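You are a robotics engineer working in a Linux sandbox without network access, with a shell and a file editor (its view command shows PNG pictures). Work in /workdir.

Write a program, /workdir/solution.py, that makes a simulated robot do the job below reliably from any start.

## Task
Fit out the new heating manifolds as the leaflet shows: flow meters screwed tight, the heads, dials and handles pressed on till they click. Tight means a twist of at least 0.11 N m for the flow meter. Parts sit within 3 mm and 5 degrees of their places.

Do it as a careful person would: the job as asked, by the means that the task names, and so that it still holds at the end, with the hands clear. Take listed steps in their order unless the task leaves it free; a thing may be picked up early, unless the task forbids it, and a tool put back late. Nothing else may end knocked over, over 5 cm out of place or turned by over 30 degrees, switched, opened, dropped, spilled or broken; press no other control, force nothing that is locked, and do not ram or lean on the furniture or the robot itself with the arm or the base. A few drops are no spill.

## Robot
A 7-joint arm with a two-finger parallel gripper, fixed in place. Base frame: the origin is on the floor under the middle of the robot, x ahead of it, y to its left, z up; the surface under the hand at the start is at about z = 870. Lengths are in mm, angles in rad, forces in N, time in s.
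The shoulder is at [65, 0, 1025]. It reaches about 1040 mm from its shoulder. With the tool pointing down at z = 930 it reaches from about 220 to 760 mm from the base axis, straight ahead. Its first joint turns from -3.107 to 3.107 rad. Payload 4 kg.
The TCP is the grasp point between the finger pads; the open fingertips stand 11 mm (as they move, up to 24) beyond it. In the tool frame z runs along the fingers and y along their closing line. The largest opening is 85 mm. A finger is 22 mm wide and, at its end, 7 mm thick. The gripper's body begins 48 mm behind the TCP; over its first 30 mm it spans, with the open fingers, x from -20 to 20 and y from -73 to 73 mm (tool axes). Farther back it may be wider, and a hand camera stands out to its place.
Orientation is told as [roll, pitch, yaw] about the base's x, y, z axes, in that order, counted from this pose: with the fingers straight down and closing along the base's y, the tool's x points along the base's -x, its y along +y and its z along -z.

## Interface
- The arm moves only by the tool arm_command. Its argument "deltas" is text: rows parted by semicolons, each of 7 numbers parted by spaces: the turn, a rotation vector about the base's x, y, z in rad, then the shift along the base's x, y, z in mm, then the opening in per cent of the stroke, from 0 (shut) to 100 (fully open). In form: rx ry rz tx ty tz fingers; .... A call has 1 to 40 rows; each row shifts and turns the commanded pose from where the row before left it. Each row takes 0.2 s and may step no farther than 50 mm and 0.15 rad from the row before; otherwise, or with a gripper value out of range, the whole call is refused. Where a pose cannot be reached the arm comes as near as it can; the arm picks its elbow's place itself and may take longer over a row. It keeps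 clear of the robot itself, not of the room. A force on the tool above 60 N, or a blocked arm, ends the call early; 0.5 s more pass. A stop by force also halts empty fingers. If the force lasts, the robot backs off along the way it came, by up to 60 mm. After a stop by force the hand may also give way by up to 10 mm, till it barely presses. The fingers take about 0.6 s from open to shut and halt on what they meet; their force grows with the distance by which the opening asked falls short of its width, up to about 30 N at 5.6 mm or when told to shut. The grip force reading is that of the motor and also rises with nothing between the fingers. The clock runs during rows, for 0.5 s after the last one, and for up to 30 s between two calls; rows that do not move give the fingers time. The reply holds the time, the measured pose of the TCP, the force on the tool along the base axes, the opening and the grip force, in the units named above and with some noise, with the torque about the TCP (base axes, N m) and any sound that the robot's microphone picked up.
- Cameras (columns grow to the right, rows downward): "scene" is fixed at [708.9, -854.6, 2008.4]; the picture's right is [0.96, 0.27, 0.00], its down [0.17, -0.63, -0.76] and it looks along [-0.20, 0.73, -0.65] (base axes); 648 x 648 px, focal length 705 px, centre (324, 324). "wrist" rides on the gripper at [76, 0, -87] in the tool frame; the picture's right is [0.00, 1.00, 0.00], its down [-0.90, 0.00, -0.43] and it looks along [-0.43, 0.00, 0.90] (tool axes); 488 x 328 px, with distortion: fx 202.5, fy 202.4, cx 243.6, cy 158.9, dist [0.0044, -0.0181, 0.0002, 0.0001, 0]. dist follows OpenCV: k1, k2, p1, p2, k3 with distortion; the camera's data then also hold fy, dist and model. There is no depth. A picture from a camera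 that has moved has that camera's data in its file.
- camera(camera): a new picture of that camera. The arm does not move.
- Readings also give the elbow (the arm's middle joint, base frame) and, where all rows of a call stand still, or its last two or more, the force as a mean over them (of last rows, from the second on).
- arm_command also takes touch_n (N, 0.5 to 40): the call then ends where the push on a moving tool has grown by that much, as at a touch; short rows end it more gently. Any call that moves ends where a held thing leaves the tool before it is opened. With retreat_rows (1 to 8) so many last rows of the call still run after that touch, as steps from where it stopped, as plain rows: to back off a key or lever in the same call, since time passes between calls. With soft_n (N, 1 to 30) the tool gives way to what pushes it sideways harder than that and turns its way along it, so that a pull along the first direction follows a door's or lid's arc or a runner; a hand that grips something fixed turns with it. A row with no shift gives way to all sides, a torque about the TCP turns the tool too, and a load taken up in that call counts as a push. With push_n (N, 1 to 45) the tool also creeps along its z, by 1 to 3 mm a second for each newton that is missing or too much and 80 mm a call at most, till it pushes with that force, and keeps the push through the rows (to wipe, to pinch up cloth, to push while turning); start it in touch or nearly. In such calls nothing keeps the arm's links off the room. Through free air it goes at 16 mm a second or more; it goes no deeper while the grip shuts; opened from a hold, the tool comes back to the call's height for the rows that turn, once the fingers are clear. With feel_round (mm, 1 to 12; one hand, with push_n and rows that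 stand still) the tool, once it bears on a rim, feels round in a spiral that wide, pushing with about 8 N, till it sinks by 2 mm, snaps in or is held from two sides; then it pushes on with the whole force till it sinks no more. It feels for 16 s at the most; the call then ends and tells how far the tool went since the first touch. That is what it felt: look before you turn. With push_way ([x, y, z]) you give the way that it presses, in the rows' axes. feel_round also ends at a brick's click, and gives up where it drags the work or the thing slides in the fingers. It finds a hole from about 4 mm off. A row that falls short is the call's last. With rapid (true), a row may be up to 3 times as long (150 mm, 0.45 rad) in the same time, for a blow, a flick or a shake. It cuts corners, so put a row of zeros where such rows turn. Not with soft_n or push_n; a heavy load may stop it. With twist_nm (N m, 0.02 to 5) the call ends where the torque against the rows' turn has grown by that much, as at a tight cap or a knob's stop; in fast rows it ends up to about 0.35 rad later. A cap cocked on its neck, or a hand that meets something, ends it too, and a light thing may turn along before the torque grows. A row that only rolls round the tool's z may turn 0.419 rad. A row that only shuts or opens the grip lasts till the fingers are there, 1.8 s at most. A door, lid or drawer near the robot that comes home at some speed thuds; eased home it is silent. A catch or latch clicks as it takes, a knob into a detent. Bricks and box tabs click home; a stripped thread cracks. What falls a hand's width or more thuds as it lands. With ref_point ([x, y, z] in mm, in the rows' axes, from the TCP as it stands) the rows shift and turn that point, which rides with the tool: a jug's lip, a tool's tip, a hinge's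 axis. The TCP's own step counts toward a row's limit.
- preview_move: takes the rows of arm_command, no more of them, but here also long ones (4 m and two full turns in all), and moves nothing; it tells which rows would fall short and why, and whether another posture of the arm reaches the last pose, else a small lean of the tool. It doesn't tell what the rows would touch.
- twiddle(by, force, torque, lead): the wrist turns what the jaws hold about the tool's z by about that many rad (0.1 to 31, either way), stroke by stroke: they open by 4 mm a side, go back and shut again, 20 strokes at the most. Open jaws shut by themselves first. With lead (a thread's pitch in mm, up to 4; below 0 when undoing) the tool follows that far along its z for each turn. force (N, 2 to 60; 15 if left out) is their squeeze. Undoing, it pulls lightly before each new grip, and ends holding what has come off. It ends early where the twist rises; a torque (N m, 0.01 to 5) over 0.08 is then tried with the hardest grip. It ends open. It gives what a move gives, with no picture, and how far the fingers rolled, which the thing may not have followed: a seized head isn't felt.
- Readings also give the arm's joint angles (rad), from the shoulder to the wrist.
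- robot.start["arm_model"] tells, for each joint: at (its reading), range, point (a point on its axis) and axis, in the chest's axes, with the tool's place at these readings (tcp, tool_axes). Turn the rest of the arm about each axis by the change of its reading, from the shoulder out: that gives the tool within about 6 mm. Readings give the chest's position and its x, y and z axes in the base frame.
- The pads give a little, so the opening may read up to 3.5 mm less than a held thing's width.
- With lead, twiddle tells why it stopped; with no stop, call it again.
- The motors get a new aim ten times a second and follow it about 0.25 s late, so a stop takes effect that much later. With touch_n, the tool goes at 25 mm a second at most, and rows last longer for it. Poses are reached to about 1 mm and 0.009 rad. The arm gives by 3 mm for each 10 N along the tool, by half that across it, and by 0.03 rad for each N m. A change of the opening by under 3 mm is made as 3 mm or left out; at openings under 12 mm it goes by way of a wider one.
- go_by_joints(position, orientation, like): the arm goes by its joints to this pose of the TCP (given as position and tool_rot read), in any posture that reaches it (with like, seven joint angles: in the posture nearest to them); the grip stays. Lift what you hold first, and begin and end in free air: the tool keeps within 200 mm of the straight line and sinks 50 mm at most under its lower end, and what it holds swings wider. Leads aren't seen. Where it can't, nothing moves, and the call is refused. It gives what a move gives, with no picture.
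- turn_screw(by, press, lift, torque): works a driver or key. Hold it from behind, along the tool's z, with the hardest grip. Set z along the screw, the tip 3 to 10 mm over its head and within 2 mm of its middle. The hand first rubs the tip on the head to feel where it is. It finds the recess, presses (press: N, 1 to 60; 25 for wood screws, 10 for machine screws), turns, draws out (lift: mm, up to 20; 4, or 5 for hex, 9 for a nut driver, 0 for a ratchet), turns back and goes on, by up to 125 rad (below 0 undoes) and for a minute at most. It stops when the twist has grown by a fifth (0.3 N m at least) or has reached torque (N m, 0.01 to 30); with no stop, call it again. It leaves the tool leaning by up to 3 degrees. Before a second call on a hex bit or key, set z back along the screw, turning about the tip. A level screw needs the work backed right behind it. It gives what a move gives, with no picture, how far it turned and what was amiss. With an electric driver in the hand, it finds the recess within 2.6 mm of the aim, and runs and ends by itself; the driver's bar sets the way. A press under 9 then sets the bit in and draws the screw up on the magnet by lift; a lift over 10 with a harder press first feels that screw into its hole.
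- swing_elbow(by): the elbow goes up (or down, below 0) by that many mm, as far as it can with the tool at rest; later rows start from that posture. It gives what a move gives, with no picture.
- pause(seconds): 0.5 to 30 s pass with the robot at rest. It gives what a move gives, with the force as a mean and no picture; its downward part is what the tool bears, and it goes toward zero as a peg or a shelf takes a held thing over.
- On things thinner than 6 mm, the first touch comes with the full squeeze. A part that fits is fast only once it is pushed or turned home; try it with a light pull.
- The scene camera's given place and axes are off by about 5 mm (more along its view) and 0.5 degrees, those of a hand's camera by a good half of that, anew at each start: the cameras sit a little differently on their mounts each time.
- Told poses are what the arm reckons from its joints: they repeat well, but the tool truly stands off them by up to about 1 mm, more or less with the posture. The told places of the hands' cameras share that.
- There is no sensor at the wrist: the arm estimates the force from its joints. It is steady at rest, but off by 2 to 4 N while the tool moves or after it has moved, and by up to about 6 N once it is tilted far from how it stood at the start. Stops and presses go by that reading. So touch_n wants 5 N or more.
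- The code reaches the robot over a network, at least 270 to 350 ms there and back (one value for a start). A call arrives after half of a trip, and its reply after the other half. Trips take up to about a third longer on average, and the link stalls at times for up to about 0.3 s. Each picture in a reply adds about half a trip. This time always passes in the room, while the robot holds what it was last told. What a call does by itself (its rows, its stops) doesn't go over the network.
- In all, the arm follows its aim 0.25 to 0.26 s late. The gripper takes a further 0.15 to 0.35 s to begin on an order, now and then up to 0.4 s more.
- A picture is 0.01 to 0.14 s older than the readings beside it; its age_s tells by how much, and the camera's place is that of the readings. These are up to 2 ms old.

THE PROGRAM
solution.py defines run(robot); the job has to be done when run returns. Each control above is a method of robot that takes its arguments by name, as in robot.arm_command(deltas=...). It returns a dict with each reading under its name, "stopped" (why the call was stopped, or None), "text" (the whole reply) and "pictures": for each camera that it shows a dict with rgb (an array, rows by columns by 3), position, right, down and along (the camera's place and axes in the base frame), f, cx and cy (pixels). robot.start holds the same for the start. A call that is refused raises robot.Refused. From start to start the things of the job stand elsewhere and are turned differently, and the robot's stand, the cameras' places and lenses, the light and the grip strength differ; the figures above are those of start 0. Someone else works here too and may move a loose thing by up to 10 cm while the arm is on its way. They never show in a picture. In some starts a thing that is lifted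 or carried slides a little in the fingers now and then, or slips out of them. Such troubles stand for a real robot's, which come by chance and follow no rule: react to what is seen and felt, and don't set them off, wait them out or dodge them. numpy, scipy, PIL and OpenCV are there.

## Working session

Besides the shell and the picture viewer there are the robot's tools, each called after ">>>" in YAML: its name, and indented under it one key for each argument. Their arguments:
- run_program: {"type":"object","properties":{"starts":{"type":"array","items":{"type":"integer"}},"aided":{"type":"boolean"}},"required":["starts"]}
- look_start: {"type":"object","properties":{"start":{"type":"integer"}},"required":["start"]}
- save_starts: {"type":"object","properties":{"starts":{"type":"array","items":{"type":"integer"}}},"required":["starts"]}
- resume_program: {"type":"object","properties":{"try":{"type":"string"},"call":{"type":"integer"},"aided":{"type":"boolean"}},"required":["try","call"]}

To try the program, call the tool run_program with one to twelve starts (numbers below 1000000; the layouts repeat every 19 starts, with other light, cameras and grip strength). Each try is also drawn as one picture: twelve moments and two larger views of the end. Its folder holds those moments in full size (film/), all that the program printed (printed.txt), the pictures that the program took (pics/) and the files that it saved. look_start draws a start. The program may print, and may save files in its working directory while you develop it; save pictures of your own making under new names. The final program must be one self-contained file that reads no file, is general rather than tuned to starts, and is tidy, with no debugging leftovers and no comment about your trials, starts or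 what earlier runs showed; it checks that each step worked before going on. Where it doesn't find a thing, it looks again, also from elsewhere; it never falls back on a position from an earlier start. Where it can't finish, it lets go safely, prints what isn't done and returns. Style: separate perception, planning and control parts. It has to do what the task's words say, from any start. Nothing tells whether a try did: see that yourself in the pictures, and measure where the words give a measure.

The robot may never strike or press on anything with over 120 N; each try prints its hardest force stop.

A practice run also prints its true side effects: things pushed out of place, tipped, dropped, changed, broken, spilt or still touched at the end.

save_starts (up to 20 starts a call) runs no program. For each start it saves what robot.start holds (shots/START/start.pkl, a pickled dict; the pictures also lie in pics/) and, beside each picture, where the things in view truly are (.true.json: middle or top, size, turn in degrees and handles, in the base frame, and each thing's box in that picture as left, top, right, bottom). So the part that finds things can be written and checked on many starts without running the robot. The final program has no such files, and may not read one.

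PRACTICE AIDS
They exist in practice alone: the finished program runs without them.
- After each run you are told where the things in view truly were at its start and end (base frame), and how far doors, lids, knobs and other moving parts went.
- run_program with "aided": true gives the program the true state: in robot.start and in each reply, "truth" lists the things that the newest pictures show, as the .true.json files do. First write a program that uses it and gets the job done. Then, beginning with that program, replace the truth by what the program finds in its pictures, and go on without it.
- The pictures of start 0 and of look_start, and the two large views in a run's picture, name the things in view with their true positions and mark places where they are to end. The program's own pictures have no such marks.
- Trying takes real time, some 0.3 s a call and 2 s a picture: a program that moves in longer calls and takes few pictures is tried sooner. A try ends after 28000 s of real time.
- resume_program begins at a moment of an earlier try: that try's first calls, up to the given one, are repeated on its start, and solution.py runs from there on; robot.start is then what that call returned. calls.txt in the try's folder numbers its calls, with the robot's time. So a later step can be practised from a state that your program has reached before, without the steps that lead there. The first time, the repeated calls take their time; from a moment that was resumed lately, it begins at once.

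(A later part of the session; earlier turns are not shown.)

>>> run_program:
  starts: [126,90,68,81,93,76,72,75]

```text
start 126: the program ran to its end; ended at 2911 s after 1212 calls; force stops 0; side effects: heat head on the floor; picture: runs/024_start126/film.png
truly, at the start (base frame, mm): valve insert middle [516.0, 306.0, 888.0], turned -70.0 degrees; valve insert middle [713.0, 158.0, 888.0], turned -98.0 degrees; valve insert middle [658.0, 351.0, 888.0], turned -139.0 degrees; valve insert middle [640.0, 211.0, 888.0], turned -97.0 degrees; flow meter middle [413.0, 272.0, 895.0], turned -86.0 degrees; valve head middle [508.0, -335.0, 890.0], turned 167.0 degrees; flow meter middle [477.0, 267.0, 895.0], turned -104.0 degrees; valve head middle [648.0, -304.0, 890.0], turned 104.0 degrees; flow meter middle [662.0, 489.0, 883.0], turned -39.0 degrees; valve head middle [429.0, -411.0, 890.0], turned 78.0 degrees; flow meter middle [483.0, 194.0, 895.0], turned 122.0 degrees; valve head middle [659.0, -41.0, 890.0], turned 100.0 degrees; dial thermometer middle [684.0, 434.0, 886.0], turned 93.0 degrees; wing handle middle [663.0, -141.0, 878.0], turned 69.0 degrees; dial thermometer middle [421.0, 568.0, 886.0], turned 77.0 degrees; wing handle middle [583.0, -123.0, 878.0], turned 116.0 degrees
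truly, at the end (base frame, mm): valve insert middle [526.0, -60.0, 947.0], turned 156.0 degrees; flow meter middle [442.0, 65.0, 967.0], turned 3.0 degrees; valve head middle [526.0, 40.0, 964.0], turned -87.0 degrees; flow meter middle [442.0, 115.0, 967.0], turned 11.0 degrees; valve head middle [526.0, -10.0, 963.0], turned 142.0 degrees; flow meter middle [442.0, 15.0, 967.0], turned -8.0 degrees; valve head middle [526.0, 90.0, 964.0], turned -163.0 degrees; flow meter middle [442.0, -35.0, 967.0], turned 40.0 degrees; dial thermometer middle [442.0, 173.0, 946.0], turned -26.0 degrees; wing handle middle [442.0, 238.0, 950.0], turned 90.0 degrees; dial thermometer middle [526.0, 173.0, 946.0], turned -79.0 degrees; wing handle middle [526.0, 238.0, 950.0], turned -90.0 degrees; brackets drawer middle [846.0, 154.0, 1063.0], slid to 0.0 (shut 0.0, open 160.0); dowels drawer middle [846.0, 154.0, 1145.0], slid to 0.0 (shut 0.0, open 160.0); coach screws drawer middle [846.0, 154.0, 981.0], slid to 0.0 (shut 0.0, open 160.0); blocks drawer middle [846.0, 18.0, 1063.0], slid to 0.0 (shut 0.0, open 160.0)
truly, parts that move: nickel bars drawer slides from 0 (shut) to 160 (open) mm: 0 at the start, 0 to 0 on the way, 0 at the end; brackets drawer slides from 0 (shut) to 160 (open) mm: 0 at the start, 0 to 0 on the way, 0 at the end; coach screws drawer slides from 0 (shut) to 160 (open) mm: 0 at the start, 0 to 0 on the way, 0 at the end; blocks drawer slides from 0 (shut) to 160 (open) mm: 0 at the start, 0 to 0 on the way, 0 at the end; mirror plates drawer slides from 0 (shut) to 160 (open) mm: 0 at the start, 0 to 0 on the way, 0 at the end; inserts drawer slides from 0 (shut) to 160 (open) mm: 0 at the start, 0 to 0 on the way, 0 at the end; keys drawer slides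 from 0 (shut) to 160 (open) mm: -0 at the start, -0 to -0 on the way, -0 at the end; wedge pins drawer slides from 0 (shut) to 160 (open) mm: 0 at the start, 0 to 0 on the way, 0 at the end
Not fitted: valve head.

start 90: the program ran to its end; ended at 2295 s after 904 calls; force stops 0; side effects: none; picture: runs/024_start90/film.png
truly, at the start (base frame, mm): valve insert middle [445.0, 561.0, 888.0], turned -31.0 degrees; valve insert middle [328.0, 171.0, 888.0], turned -149.0 degrees; valve insert middle [667.0, 201.0, 888.0], turned -17.0 degrees; valve insert middle [591.0, 142.0, 888.0], turned 174.0 degrees; flow meter middle [508.0, 297.0, 883.0], turned 165.0 degrees; valve head middle [343.0, -180.0, 890.0], turned 149.0 degrees; flow meter middle [538.0, 108.0, 883.0], turned 10.0 degrees; valve head middle [364.0, -342.0, 890.0], turned 75.0 degrees; flow meter middle [426.0, 28.0, 895.0], turned 87.0 degrees; valve head middle [440.0, -173.0, 890.0], turned -30.0 degrees; flow meter middle [539.0, 409.0, 883.0], turned 63.0 degrees; valve head middle [444.0, -272.0, 890.0], turned -89.0 degrees; dial thermometer middle [336.0, 277.0, 886.0], turned -112.0 degrees; wing handle middle [525.0, -253.0, 878.0], turned -10.0 degrees; dial thermometer middle [367.0, 590.0, 886.0], turned 109.0 degrees; wing handle middle [459.0, -414.0, 878.0], turned -97.0 degrees
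truly, at the end (base frame, mm): flow meter middle [392.0, 65.0, 967.0], turned -154.0 degrees; valve head middle [476.0, 90.0, 964.0], turned 56.0 degrees; flow meter middle [392.0, 115.0, 967.0], turned -131.0 degrees; valve head middle [476.0, -60.0, 964.0], turned -106.0 degrees; flow meter middle [392.0, -35.0, 967.0], turned -55.0 degrees; valve head middle [476.0, 40.0, 964.0], turned -127.0 degrees; flow meter middle [392.0, 15.0, 967.0], turned 26.0 degrees; valve head middle [476.0, -10.0, 964.0], turned 70.0 degrees; dial thermometer middle [392.0, 173.0, 946.0], turned -150.0 degrees; wing handle middle [392.0, 238.0, 950.0], turned 90.0 degrees; dial thermometer middle [476.0, 173.0, 946.0], turned 1.0 degrees; wing handle middle [476.0, 238.0, 950.0], turned 90.0 degrees; brackets drawer middle [796.0, 154.0, 1063.0], slid to 0.0 (shut 0.0, open 160.0); dowels drawer middle [796.0, 154.0, 1145.0], slid to 0.0 (shut 0.0, open 160.0); coach screws drawer middle [796.0, 154.0, 981.0], slid to 0.0 (shut 0.0, open 160.0); nickel bars drawer middle [796.0, 331.0, 1063.0], slid to 0.0 (shut 0.0, open 160.0)
truly, parts that move: brackets drawer slides from 0 (shut) to 160 (open) mm: 0 at the start, 0 to 0 on the way, 0 at the end; dowels drawer slides from 0 (shut) to 160 (open) mm: 0 at the start, 0 to 0 on the way, 0 at the end; coach screws drawer slides from 0 (shut) to 160 (open) mm: 0 at the start, 0 to 0 on the way, 0 at the end; nickel bars drawer slides from 0 (shut) to 160 (open) mm: 0 at the start, 0 to 0 on the way, 0 at the end
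All parts are fitted.

start 68: the program ran to its end; ended at 2046 s after 799 calls; force stops 0; side effects: none; picture: runs/024_start68/film.png
truly, at the start (base frame, mm): valve insert middle [564.0, 354.0, 888.0], turned 17.0 degrees; valve insert middle [333.0, 255.0, 888.0], turned 64.0 degrees; valve insert middle [654.0, 193.0, 888.0], turned 21.0 degrees; valve insert middle [375.0, 600.0, 888.0], turned -149.0 degrees; flow meter middle [327.0, 399.0, 883.0], turned -96.0 degrees; valve head middle [472.0, -353.0, 890.0], turned -110.0 degrees; flow meter middle [324.0, 177.0, 886.0], turned -135.0 degrees; valve head middle [573.0, -318.0, 890.0], turned 101.0 degrees; flow meter middle [591.0, 154.0, 883.0], turned 98.0 degrees; valve head middle [424.0, -210.0, 890.0], turned 111.0 degrees; flow meter middle [321.0, 326.0, 883.0], turned -97.0 degrees; valve head middle [573.0, -107.0, 890.0], turned 85.0 degrees; dial thermometer middle [636.0, 373.0, 886.0], turned 143.0 degrees; wing handle middle [398.0, -335.0, 878.0], turned 90.0 degrees; dial thermometer middle [434.0, 167.0, 898.0], turned 56.0 degrees; wing handle middle [430.0, -457.0, 878.0], turned -157.0 degrees
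truly, at the end (base frame, mm): flow meter middle [392.0, -35.0, 967.0], turned -37.0 degrees; valve head middle [476.0, -60.0, 964.0], turned -53.0 degrees; flow meter middle [392.0, 115.0, 967.0], turned 2.0 degrees; valve head middle [476.0, -10.0, 964.0], turned 142.0 degrees; flow meter middle [392.0, 65.0, 967.0], turned -55.0 degrees; valve head middle [476.0, 40.0, 964.0], turned -10.0 degrees; flow meter middle [392.0, 15.0, 967.0], turned -178.0 degrees; valve head middle [476.0, 90.0, 964.0], turned 165.0 degrees; dial thermometer middle [392.0, 173.0, 946.0], turned 114.0 degrees; wing handle middle [392.0, 238.0, 950.0], turned -90.0 degrees; dial thermometer middle [476.0, 173.0, 946.0], turned -171.0 degrees; wing handle middle [476.0, 238.0, 950.0], turned -90.0 degrees; beech dowel middle [781.0, 129.0, 1133.0], turned -94.0 degrees; brackets drawer middle [796.0, 154.0, 1063.0], slid to 0.0 (shut 0.0, open 160.0); dowels drawer middle [796.0, 154.0, 1145.0], slid to 0.0 (shut 0.0, open 160.0); coach screws drawer middle [796.0, 154.0, 981.0], slid to 0.0 (shut 0.0, open 160.0)
truly, parts that move: brackets drawer slides from 0 (shut) to 160 (open) mm: 0 at the start, 0 to 0 on the way, 0 at the end; dowels drawer slides from 0 (shut) to 160 (open) mm: 0 at the start, 0 to 0 on the way, 0 at the end; coach screws drawer slides from 0 (shut) to 160 (open) mm: 0 at the start, 0 to 0 on the way, 0 at the end
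All parts are fitted.

start 81: the program ran to its end; ended at 3195 s after 1346 calls; force stops 0; side effects: heat head on the floor; picture: runs/024_start81/film.png
truly, at the start (base frame, mm): valve insert middle [678.0, 156.0, 888.0], turned 159.0 degrees; valve insert middle [529.0, 288.0, 888.0], turned 153.0 degrees; valve insert middle [711.0, 319.0, 888.0], turned -17.0 degrees; valve insert middle [580.0, 305.0, 888.0], turned -31.0 degrees; flow meter middle [377.0, 365.0, 883.0], turned -79.0 degrees; valve head middle [653.0, 49.0, 890.0], turned 169.0 degrees; flow meter middle [375.0, 133.0, 883.0], turned -93.0 degrees; valve head middle [676.0, -172.0, 890.0], turned 87.0 degrees; flow meter middle [489.0, 205.0, 895.0], turned 64.0 degrees; valve head middle [548.0, -230.0, 890.0], turned -77.0 degrees; flow meter middle [618.0, 496.0, 883.0], turned -70.0 degrees; valve head middle [725.0, -291.0, 890.0], turned -1.0 degrees; dial thermometer middle [533.0, 528.0, 890.0], turned 5.0 degrees; wing handle middle [532.0, -363.0, 878.0], turned 48.0 degrees; dial thermometer middle [429.0, 568.0, 886.0], turned 28.0 degrees; wing handle middle [468.0, -275.0, 878.0], turned -33.0 degrees
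truly, at the end (base frame, mm): valve insert middle [526.0, -60.0, 947.0], turned -164.0 degrees; flow meter middle [442.0, 15.0, 967.0], turned -118.0 degrees; valve head middle [-271.0, -706.0, 20.0], turned 76.0 degrees; flow meter middle [442.0, 65.0, 967.0], turned -35.0 degrees; valve head middle [526.0, 90.0, 964.0], turned -25.0 degrees; flow meter middle [442.0, 115.0, 967.0], turned -140.0 degrees; valve head middle [526.0, 40.0, 964.0], turned -102.0 degrees; flow meter middle [442.0, -35.0, 967.0], turned 145.0 degrees; valve head middle [526.0, -10.0, 964.0], turned -144.0 degrees; dial thermometer middle [442.0, 173.0, 946.0], turned -147.0 degrees; wing handle middle [442.0, 238.0, 950.0], turned 90.0 degrees; dial thermometer middle [526.0, 173.0, 946.0], turned 141.0 degrees; wing handle middle [526.0, 238.0, 950.0], turned 90.0 degrees; brackets drawer middle [846.0, 154.0, 1063.0], slid to 0.0 (shut 0.0, open 160.0); dowels drawer middle [846.0, 154.0, 1145.0], slid to 0.0 (shut 0.0, open 160.0); coach screws drawer middle [846.0, 154.0, 981.0], slid to 0.0 (shut 0.0, open 160.0)
truly, parts that move: brackets drawer slides from 0 (shut) to 160 (open) mm: 0 at the start, 0 to 0 on the way, 0 at the end; dowels drawer slides from 0 (shut) to 160 (open) mm: 0 at the start, 0 to 0 on the way, 0 at the end; coach screws drawer slides from 0 (shut) to 160 (open) mm: 0 at the start, 0 to 0 on the way, 0 at the end
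Not fitted: valve head.

start 93: the program ran to its end; ended at 2174 s after 845 calls; force stops 0; side effects: none; picture: runs/024_start93/film.png
truly, at the start (base frame, mm): valve insert middle [667.0, -49.0, 888.0], turned -31.0 degrees; valve insert middle [384.0, 49.0, 888.0], turned -124.0 degrees; valve insert middle [376.0, 145.0, 888.0], turned -126.0 degrees; valve insert middle [712.0, 55.0, 888.0], turned -145.0 degrees; flow meter middle [478.0, -12.0, 895.0], turned -101.0 degrees; valve head middle [384.0, -356.0, 890.0], turned 115.0 degrees; flow meter middle [601.0, -85.0, 883.0], turned -99.0 degrees; valve head middle [650.0, -264.0, 890.0], turned -147.0 degrees; flow meter middle [595.0, 2.0, 883.0], turned -54.0 degrees; valve head middle [487.0, -565.0, 890.0], turned -12.0 degrees; flow meter middle [548.0, 322.0, 883.0], turned 7.0 degrees; valve head middle [531.0, -371.0, 890.0], turned 72.0 degrees; dial thermometer middle [663.0, 158.0, 886.0], turned -150.0 degrees; wing handle middle [583.0, -525.0, 878.0], turned 58.0 degrees; dial thermometer middle [390.0, 364.0, 886.0], turned -97.0 degrees; wing handle middle [422.0, -494.0, 878.0], turned 174.0 degrees
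truly, at the end (base frame, mm): flow meter middle [442.0, -185.0, 967.0], turned -136.0 degrees; valve head middle [526.0, -160.0, 964.0], turned 2.0 degrees; flow meter middle [442.0, -135.0, 967.0], turned 56.0 degrees; valve head middle [526.0, -260.0, 964.0], turned -160.0 degrees; flow meter middle [442.0, -85.0, 967.0], turned 70.0 degrees; valve head middle [526.0, -210.0, 964.0], turned 116.0 degrees; flow meter middle [442.0, -235.0, 967.0], turned -73.0 degrees; valve head middle [526.0, -110.0, 964.0], turned 109.0 degrees; dial thermometer middle [442.0, -27.0, 946.0], turned 4.0 degrees; wing handle middle [442.0, 38.0, 950.0], turned -90.0 degrees; dial thermometer middle [526.0, -27.0, 946.0], turned 82.0 degrees; wing handle middle [526.0, 38.0, 950.0], turned 90.0 degrees; brackets drawer middle [846.0, -46.0, 1063.0], slid to 0.0 (shut 0.0, open 160.0); dowels drawer middle [846.0, -46.0, 1145.0], slid to 0.0 (shut 0.0, open 160.0); coach screws drawer middle [846.0, -46.0, 981.0], slid to 0.0 (shut 0.0, open 160.0); blocks drawer middle [846.0, -182.0, 1063.0], slid to 0.0 (shut 0.0, open 160.0)
truly, parts that move: brackets drawer slides from 0 (shut) to 160 (open) mm: 0 at the start, 0 to 0 on the way, 0 at the end; dowels drawer slides from 0 (shut) to 160 (open) mm: 0 at the start, 0 to 0 on the way, 0 at the end; coach screws drawer slides from 0 (shut) to 160 (open) mm: 0 at the start, 0 to 0 on the way, 0 at the end; blocks drawer slides from 0 (shut) to 160 (open) mm: 0 at the start, 0 to 0 on the way, 0 at the end
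All parts are fitted.

start 76: the program ran to its end; ended at 2561 s after 1003 calls; force stops 0; side effects: none; picture: runs/024_start76/film.png
truly, at the start (base frame, mm): valve insert middle [292.0, 478.0, 888.0], turned 49.0 degrees; valve insert middle [146.0, 354.0, 888.0], turned -173.0 degrees; valve insert middle [-51.0, 535.0, 888.0], turned -155.0 degrees; valve insert middle [-30.0, 510.0, 881.0], turned 36.0 degrees; flow meter middle [238.0, 302.0, 895.0], turned 149.0 degrees; valve head middle [629.0, -11.0, 890.0], turned 9.0 degrees; flow meter middle [190.0, 396.0, 883.0], turned 149.0 degrees; valve head middle [600.0, 171.0, 890.0], turned 51.0 degrees; flow meter middle [226.0, 505.0, 883.0], turned 142.0 degrees; valve head middle [680.0, 77.0, 890.0], turned 174.0 degrees; flow meter middle [332.0, 425.0, 883.0], turned 19.0 degrees; valve head middle [511.0, 326.0, 890.0], turned -133.0 degrees; dial thermometer middle [11.0, 589.0, 886.0], turned -47.0 degrees; wing handle middle [703.0, -171.0, 878.0], turned 109.0 degrees; dial thermometer middle [102.0, 582.0, 886.0], turned -70.0 degrees; wing handle middle [786.0, 69.0, 878.0], turned -126.0 degrees
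truly, at the end (base frame, mm): flow meter middle [373.0, 111.0, 967.0], turned 12.0 degrees; valve head middle [414.0, 188.0, 964.0], turned 142.0 degrees; flow meter middle [302.0, 182.0, 967.0], turned -36.0 degrees; valve head middle [344.0, 259.0, 964.0], turned 149.0 degrees; flow meter middle [267.0, 217.0, 967.0], turned -29.0 degrees; valve head middle [379.0, 224.0, 964.0], turned 179.0 degrees; flow meter middle [337.0, 146.0, 967.0], turned 124.0 degrees; valve head middle [450.0, 153.0, 964.0], turned 78.0 degrees; dial thermometer middle [226.0, 258.0, 946.0], turned -78.0 degrees; wing handle middle [180.0, 304.0, 950.0], turned -45.0 degrees; dial thermometer middle [285.0, 318.0, 946.0], turned 45.0 degrees; wing handle middle [239.0, 363.0, 950.0], turned 135.0 degrees; brackets drawer middle [524.0, 530.0, 1063.0], slid to 0.0 (shut 0.0, open 160.0); dowels drawer middle [524.0, 530.0, 1145.0], slid to 0.0 (shut 0.0, open 160.0); nickel bars drawer middle [399.0, 655.0, 1063.0], slid to 0.0 (shut 0.0, open 160.0); brass pulls drawer middle [399.0, 655.0, 1145.0], slid to 0.0 (shut 0.0, open 160.0)
truly, parts that move: brackets drawer slides from 0 (shut) to 160 (open) mm: 0 at the start, 0 to 0 on the way, 0 at the end; dowels drawer slides from 0 (shut) to 160 (open) mm: 0 at the start, 0 to 0 on the way, 0 at the end; nickel bars drawer slides from 0 (shut) to 160 (open) mm: 0 at the start, 0 to 0 on the way, 0 at the end; brass pulls drawer slides from 0 (shut) to 160 (open) mm: 0 at the start, 0 to 0 on the way, 0 at the end
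All parts are fitted.

start 72: the program ran to its end; ended at 2066 s after 785 calls; force stops 0; side effects: none; picture: runs/024_start72/film.png
truly, at the start (base frame, mm): valve insert middle [383.0, 403.0, 888.0], turned 81.0 degrees; valve insert middle [692.0, 145.0, 888.0], turned 55.0 degrees; valve insert middle [396.0, 451.0, 888.0], turned -138.0 degrees; valve insert middle [390.0, 188.0, 888.0], turned 119.0 degrees; flow meter middle [590.0, 321.0, 883.0], turned -79.0 degrees; valve head middle [485.0, -398.0, 890.0], turned -15.0 degrees; flow meter middle [464.0, 434.0, 883.0], turned -111.0 degrees; valve head middle [678.0, -85.0, 890.0], turned 13.0 degrees; flow meter middle [544.0, 421.0, 883.0], turned -156.0 degrees; valve head middle [455.0, -523.0, 890.0], turned 123.0 degrees; flow meter middle [588.0, 192.0, 883.0], turned 125.0 degrees; valve head middle [596.0, -121.0, 890.0], turned 6.0 degrees; dial thermometer middle [380.0, 302.0, 883.0], turned -98.0 degrees; wing handle middle [663.0, -201.0, 878.0], turned -18.0 degrees; dial thermometer middle [607.0, 249.0, 886.0], turned 5.0 degrees; wing handle middle [583.0, -476.0, 878.0], turned -70.0 degrees
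truly, at the end (base frame, mm): flow meter middle [442.0, -35.0, 967.0], turned 68.0 degrees; valve head middle [526.0, -110.0, 964.0], turned -20.0 degrees; flow meter middle [442.0, -135.0, 967.0], turned 3.0 degrees; valve head middle [526.0, -60.0, 964.0], turned -136.0 degrees; flow meter middle [442.0, -85.0, 967.0], turned 45.0 degrees; valve head middle [526.0, -160.0, 964.0], turned 171.0 degrees; flow meter middle [442.0, 15.0, 967.0], turned 50.0 degrees; valve head middle [526.0, -10.0, 964.0], turned -75.0 degrees; dial thermometer middle [442.0, 73.0, 946.0], turned 168.0 degrees; wing handle middle [442.0, 138.0, 950.0], turned -90.0 degrees; dial thermometer middle [526.0, 73.0, 946.0], turned -48.0 degrees; wing handle middle [526.0, 138.0, 950.0], turned 90.0 degrees; brackets drawer middle [846.0, 54.0, 1063.0], slid to 0.0 (shut 0.0, open 160.0); dowels drawer middle [846.0, 54.0, 1145.0], slid to 0.0 (shut 0.0, open 160.0); coach screws drawer middle [846.0, 54.0, 981.0], slid to 0.0 (shut 0.0, open 160.0); nickel bars drawer middle [846.0, 231.0, 1063.0], slid to 0.0 (shut 0.0, open 160.0)
truly, parts that move: brackets drawer slides from 0 (shut) to 160 (open) mm: 0 at the start, 0 to 0 on the way, 0 at the end; dowels drawer slides from 0 (shut) to 160 (open) mm: 0 at the start, 0 to 0 on the way, 0 at the end; coach screws drawer slides from 0 (shut) to 160 (open) mm: 0 at the start, 0 to 0 on the way, 0 at the end; nickel bars drawer slides from 0 (shut) to 160 (open) mm: 0 at the start, 0 to 0 on the way, 0 at the end
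All parts are fitted.

start 75: the program ran to its end; ended at 2158 s after 835 calls; force stops 0; side effects: none; picture: runs/024_start75/film.png
truly, at the start (base frame, mm): valve insert middle [284.0, 83.0, 888.0], turned -154.0 degrees; valve insert middle [428.0, 148.0, 888.0], turned -149.0 degrees; valve insert middle [585.0, -12.0, 888.0], turned -170.0 degrees; valve insert middle [284.0, 141.0, 888.0], turned 101.0 degrees; flow meter middle [520.0, -9.0, 883.0], turned 30.0 degrees; valve head middle [258.0, -53.0, 890.0], turned 174.0 degrees; flow meter middle [504.0, 299.0, 883.0], turned 42.0 degrees; valve head middle [343.0, -510.0, 890.0], turned 168.0 degrees; flow meter middle [483.0, -84.0, 883.0], turned -22.0 degrees; valve head middle [555.0, -246.0, 890.0], turned -92.0 degrees; flow meter middle [500.0, 48.0, 883.0], turned 96.0 degrees; valve head middle [386.0, -611.0, 890.0], turned 7.0 degrees; dial thermometer middle [332.0, 460.0, 886.0], turned 72.0 degrees; wing handle middle [610.0, -381.0, 878.0], turned -113.0 degrees; dial thermometer middle [438.0, 416.0, 887.0], turned 80.0 degrees; wing handle middle [422.0, -359.0, 878.0], turned 121.0 degrees
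truly, at the end (base frame, mm): flow meter middle [342.0, -135.0, 967.0], turned -2.0 degrees; valve head middle [426.0, -60.0, 964.0], turned 65.0 degrees; flow meter middle [342.0, -185.0, 967.0], turned 49.0 degrees; valve head middle [426.0, -110.0, 964.0], turned -62.0 degrees; flow meter middle [342.0, -85.0, 967.0], turned -170.0 degrees; valve head middle [426.0, -210.0, 964.0], turned -170.0 degrees; flow meter middle [342.0, -35.0, 967.0], turned -134.0 degrees; valve head middle [426.0, -160.0, 964.0], turned 22.0 degrees; dial thermometer middle [342.0, 23.0, 946.0], turned -100.0 degrees; wing handle middle [342.0, 88.0, 950.0], turned 89.0 degrees; dial thermometer middle [426.0, 23.0, 946.0], turned 136.0 degrees; wing handle middle [426.0, 88.0, 950.0], turned -90.0 degrees; brackets drawer middle [746.0, 4.0, 1063.0], slid to 0.0 (shut 0.0, open 160.0); dowels drawer middle [746.0, 4.0, 1145.0], slid to 0.0 (shut 0.0, open 160.0); nickel bars drawer middle [746.0, 181.0, 1063.0], slid to 0.0 (shut 0.0, open 160.0); brass pulls drawer middle [746.0, 181.0, 1145.0], slid to 0.0 (shut 0.0, open 160.0)
truly, parts that move: brackets drawer slides from 0 (shut) to 160 (open) mm: 0 at the start, 0 to 0 on the way, 0 at the end; dowels drawer slides from 0 (shut) to 160 (open) mm: 0 at the start, 0 to 0 on the way, 0 at the end; nickel bars drawer slides from 0 (shut) to 160 (open) mm: 0 at the start, 0 to 0 on the way, 0 at the end; brass pulls drawer slides from 0 (shut) to 160 (open) mm: 0 at the start, 0 to 0 on the way, 0 at the end
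All parts are fitted.
```

```bash
cd /workdir/dev; for s in 126 90 68 81 93 76 72 75; do echo == $s; grep "TROUBLE\|MOVED\|ROUND\|SEARCH\|NONE\|SHOVE\|END" ../runs/024_start$s/trace.txt | cut -c1-175 | head -24; done
```

```text
== 126
92 211s   TROUBLE in advance Trouble the flow meter is hard to get at; others go first at [5, -47, 125] []
119 260s   SHOVE None 7.3s
312 663s   TROUBLE in advance Slip the part slipped out of the fingers at [-4, -471, 164] ['carry', 'approach']
316 670s   ROUND valve head  head[164,-476,19] t90 m0.81; head[174,-212,19] t90 m0.80; head[-66,-298,41] t170 m0.53; head[-24,-413,19] t90 m0.87
448 933s   TROUBLE in advance Slip the part slipped out of the fingers at [-66, -567, 135] ['carry', 'approach']
458 952s   ROUND valve head LOST 
492 1026s SEARCH valve head 
527 1101s SEARCH valve head 
566 1178s SEARCH valve head 
773 1901s   TROUBLE in advance Slip the part slipped out of the fingers at [16, -616, 158] ['carry', 'approach']
777 1908s   ROUND flow meter  meter[0,-648,14] t98 m0.94
1129 2733s SEARCH valve head 
1163 2802s SEARCH valve head 
1198 2874s SEARCH valve head 
1212 2911s END cpu 148 ['valve head']
== 90
65 162s   TROUBLE in advance Slip the part slipped out of the fingers at [-72, -706, 134] ['carry', 'approach']
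70 171s   ROUND valve head  head[-69,-514,19] t90 m0.93; head[5,-347,19] t90 m0.83; head[10,-446,19] t90 m0.88; head[-67,-703,24] t0 m1.00
174 402s   TROUBLE in advance Trouble the valve head is not where it was at [24, 99, 138] []
359 814s   TROUBLE in advance Slip the part slipped out of the fingers at [81, -315, 185] ['carry', 'approach']
366 826s   ROUND valve head  head[185,418,19] t90 m0.56; head[10,-446,19] t90 m0.79; head[197,-526,19] t90 m0.75
800 2083s   TROUBLE in advance Slip the part slipped out of the fingers at [-2, -541, 133] ['carry', 'approach']
804 2090s   ROUND blue handle  blue handle[-3,-540,15] t0 m0.92
904 2295s END cpu 86 []
== 68
192 437s   TROUBLE in advance Trouble the valve head is not where it was at [51, -490, 61] ['take', 'reach_for']
799 2046s END cpu 76 []
== 81
199 449s   TROUBLE in advance Slip the part slipped out of the fingers at [109, -101, 236] ['carry', 'approach']
203 455s   ROUND valve head  head[64,-404,20] t90 m0.79; head[191,-343,19] t90 m0.83; head[242,-463,20] t90 m0.72; head[166,-99,27] t180 m0.71
244 546s   inhand MOVED [1.1 0.4 4. ] [-1. -0. -0.] 
395 848s   TROUBLE in advance Slip the part slipped out of the fingers at [162, -130, 134] ['carry', 'approach']
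400 856s   ROUND valve head  head[189,-78,20] t90 m0.88
412 879s   TROUBLE in advance Slip the part slipped out of the fingers at [184, -87, 60] ['take', 'creep']
418 889s   ROUND valve head  head[205,-60,20] t90 m0.90
456 969s   TROUBLE in advance Slip the part slipped out of the fingers at [55, -312, 190] ['carry', 'approach']
466 986s   ROUND valve head LOST 
500 1058s SEARCH valve head 
534 1133s SEARCH valve head 
573 1210s SEARCH valve head 
619 1318s   TROUBLE in advance Slip the part slipped out of the fingers at [1, 87, 205] ['carry', 'approach']
623 1324s   ROUND flow meter  meter[-109,201,14] t99 m0.77; meter[-60,-620,14] t98 m0.81; meter[-60,-520,14] t98 m0.80; meter[8,124,14] t98 m0.74
642 1361s   TROUBLE in advance Slip the part slipped out of the fingers at [-69, -631, 133] ['carry', 'approach']
646 1367s   ROUND flow meter  meter[-109,201,14] t99 m0.77; meter[8,124,14] t98 m0.74; meter[-60,-522,14] t98 m0.79; meter[-8,-625,14] t98 m0.97
798 1873s   TROUBLE in advance Slip the part slipped out of the fingers at [135, -295, 151] ['carry', 'approach']
802 1881s   ROUND flow meter  meter[8,124,14] t98 m0.74; meter[100,-327,14] t99 m0.88
1262 3008s SEARCH valve head 
1296 3081s SEARCH valve head 
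1331 3156s SEARCH valve head 
1346 3195s END cpu 155 ['valve head']
== 93
845 2174s END cpu 75 []
== 76
311 696s   TROUBLE in advance Slip the part slipped out of the fingers at [150, -201, 195] ['carry', 'approach']
315 703s   ROUND valve head  head[55,-476,19] t90 m0.83; head[150,-449,19] t90 m0.90; head[242,34,19] t90 m0.76
915 2383s   inhand MOVED [-0.1  0.5  8.8] [ 0.  2. -0.] 
1003 2560s END cpu 97 []
== 72
110 270s   TROUBLE in advance Trouble the valve head is not where it was at [20, 61, 137] []
671 1836s   TROUBLE in advance Trouble the blue handle is not where it was at [25, 44, 174] []
785 2066s END cpu 70 []
== 75
835 2158s END cpu 62 []
```

```bash
cd /workdir/dev; cp -r src src_w10; grep -l preview ../runs/*/calls.txt | head; grep -rh -i "preview" ../runs/*/printed.txt | head -5; cat rec.py | head -120
```

```text
import pickle, time, traceback, os
class Rec:
    """Logs every call to log.pkl (a stream of pickles)."""
    def __init__(s, robot):
        s.r = robot; s.start = robot.start; s.Refused = robot.Refused; s.f = open('log.pkl', 'wb'); s.n = 0; s.t = 0; s.truth = []
        s.put(('start', {}, robot.start))
    def put(s, item): pickle.dump(item, s.f); s.f.flush()
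    def __getattr__(s, name):
        def f(**kw):
            s.n += 1
            try: r = getattr(s.r, name)(**kw)
            except s.Refused as e:
                s.put((name, kw, 'refused ' + str(e))); raise
            s.t = r.get('time', s.t)
            if name == 'camera': s.truth = r.get('truth') or []
            s.put((name, kw, {k: v for k, v in r.items() if k not in ('pictures', 'truth') or name == 'camera'})); return r
        return f
def site_state(site):
    return dict(M=site.manifold, bench=site.bench, block=site.block, clutter=[(c.pose, c.half) for c in site.clutter], bare=site.bare, knobs=[(c.pose, c.half) for c in site.knobs],
                parts=[(p.kind.name, p.pose, p.merit, p.fitted) for p in site.parts], seats=[site.parts.index(s.part) if s.part in site.parts else None for s in site.seats])
def instrument(job, robot):
    out = open('trace.txt', 'w')
    def say(*a): print(robot.n, '%.0fs' % robot.t, *a, file=out, flush=True)
    def inM(p): return apply(inverse(job.site.manifold), p).round().astype(int).tolist()
    def nm(k): return k.name.replace('valve ', '').replace('flow ', '')
    def where(p): return '%s%s t%.0f m%.2f' % (nm(p.kind), str(inM(p.middle)).replace(' ', ''), np.degrees(p.tilt), p.merit)
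    def terr(kind, T, R=np.eye(3)):
        z = kind.hull[:, 2]; c = apply(T, Z * (z.min() + z.max()) / 2); w = kind.name.split()[-1]
        ts = [t for t in robot.truth if 'centre' in t and (w in t['name'] or (w == 'dial' and 'thermo' in t['name']))]
        if not ts: return ''
        t = min(ts, key=lambda t: norm(c - t['centre']))
        return 'TRUE%s t%s' % (str(((t['centre'] - c) @ R).round(1).tolist()).replace(' ', ''), t.get('tilt'))
    def wrap_(obj, name, before=None, after=None, loud=False):
        f = getattr(obj, name)
        def g(*a, **k):
            if before: before(*a, **k)
            t = time.process_time()
            try: r = f(*a, **k)
            except Trouble as e:
                if loud: say('  TROUBLE in', name, type(e).__name__, e, 'at', inM(job.arm.tool[:3, 3]) if job.site.manifold is not None else '', [f.name for f in traceback.extract_tb(e.__traceback__) if f.name != "g"][1:3])
                raise
            if after: after(r, time.process_time() - t, *a, **k)
            return r
        setattr(obj, name, g)
    def snap(tag, **k): robot.put(('site', dict(tag=tag, **k), dict(site_state(job.site), correction=job.arm.correction)))
    def picked(k, t, part, seat, *a):
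        if any(f.name == 'shove' for f in traceback.extract_stack()): return
        snap('pick', part=job.site.parts.index(part), seat=seat and job.site.seats.index(seat))
        say('plan', where(part), terr(part.kind, part.pose), 'NONE' if k is None else 'c%.1f w%.0f/%d sl%.0f lean%.0f -> %s%.0f %s' % (k.cost, k.grip.width, k.opening, np.degrees(k.grip.slant), np.degrees(angle_between(k.path[2][:3, 2], -Z)), k.landing.manner, np.degrees(angle_between(k.landing.pose[:3, 2], Z)), inM(k.landing.pose[:3, 3])[:2]), '%.1fs' % t)
    wrap_(job.planner, 'pick', after=picked)
    wrap_(job.lookout, 'set_up', after=lambda r, t: (snap('setup'), say('setup %.0fs' % t, (inverse(job.site.manifold) @ job.site.bench)[:2, 3].round(1), 'clutter', [inM(c.pose[:3, 3])[:2] for c in job.site.clutter], len(job.site.bare), 'missing', [k.name for k in job.site.missing()], len(job.site.parts), '; '.join(where(p) for p in job.site.parts if p.merit < 0.55))), loud=True)
    wrap_(job.lookout, 'search', before=lambda *a: snap('search'), after=lambda r, t, k: say('SEARCH', k.name, '; '.join(where(p) for p in job.site.loose if p.kind is k)))
    wrap_(job.lookout, 'look_round', before=lambda *a: snap('round'), after=lambda r, t, p, k: say('  ROUND', k.name, 'LOST' if k in job.site.missing() else '', '; '.join(where(p) for p in job.site.loose if p.kind is k)))
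    wrap_(job.lookout, 'inspect', before=lambda p: snap('inspect', part=job.site.parts.index(p)))
    wrap_(job.hand, 'reach_for', after=lambda r, t, p, *a: say('  reach', terr(p.kind, p.pose, job.arm.tool[:3, :3]), 'short %.1f' % norm((r[0] - job.arm.tool)[:3, 3])))
    wrap_(job.hand, 'lower', after=lambda r, t, *a: say('  lowered %.1f' % r, job.arm.sounds))
    wrap_(job.hand, 'feel_in', after=lambda r, t, *a: say('  FELT', job.arm.stopped[16:50], job.arm.sounds))
    for name in ('press_on', 'screw_in'):
        wrap_(job.hand, name, after=lambda r, t, tool, *a, name=name: say('  ' + name, r, '%.1f' % job.hand.short_of(tool), job.arm.sounds, job.arm.reading.get('fingers rolled', '')))
    wrap_(job.hand, 'press_home', before=lambda p: say('  THUMB'), after=lambda *a: say('  thumbed', job.arm.sounds), loud=True)
    wrap_(job.planner, 'shove', after=lambda r, t, p, l: say('  SHOVE', r and (r.shift @ job.site.manifold[:3, :3]).round(), '%.1fs' % t))
    wrap_(job.hand, 'put_aside', before=lambda: say('  PUT ASIDE'), loud=True)
    wrap_(job.hand, 'replan', after=lambda r, t, *a: say('  REPLAN', r.manner, inM(r.pose[:3, 3])))
    wrap_(job, 'advance', loud=True)
    fih, sc = fit_in_hand, seated
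    def fit_in_hand_(kind, T, view, *a):
        S = fih(kind, T, view, *a); R = view.tool[:3, :3]
        robot.put(('inhand', dict(kind=kind.name), dict(T=T, S=S, correction=job.arm.correction)))
        say('  inhand', 'same' if S is T else 'MOVED %s %s' % ((apply(S - T, kind.pivot) @ R).round(1), np.degrees(turn_between(T, S) @ R).round(0)), terr(kind, T, R)); return S
    def seat_check_(seat, views, site):
        snap('seat', seat=site.seats.index(seat), views=len(views)); r = sc(seat, views, site)
        say('  seat', site.seats.index(seat), r, terr(seat.kind, seat.pose)); return r
    globals().update(fit_in_hand=fit_in_hand_, seated=seat_check_)
    return say
_run, _Job = run, Job
def run(robot):
    robot = Rec(robot); job = _Job(robot); say = instrument(job, robot)
    globals()['Job'] = lambda robot: job
    try: _run(robot)
    except Exception:
        say('CRASH', traceback.format_exc()); raise
    say('END cpu %.0f' % time.process_time(), job.undone())
```

```bash
cd /workdir/dev; wc -l src/*.py
```

```text
   293 src/a_geometry.py
   286 src/b_models.py
   179 src/c_view.py
   281 src/d_site.py
   395 src/e_parts.py
   228 src/g_motion.py
   457 src/h_grasp.py
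   169 src/j_arm.py
   506 src/k_skills.py
  2794 total
```

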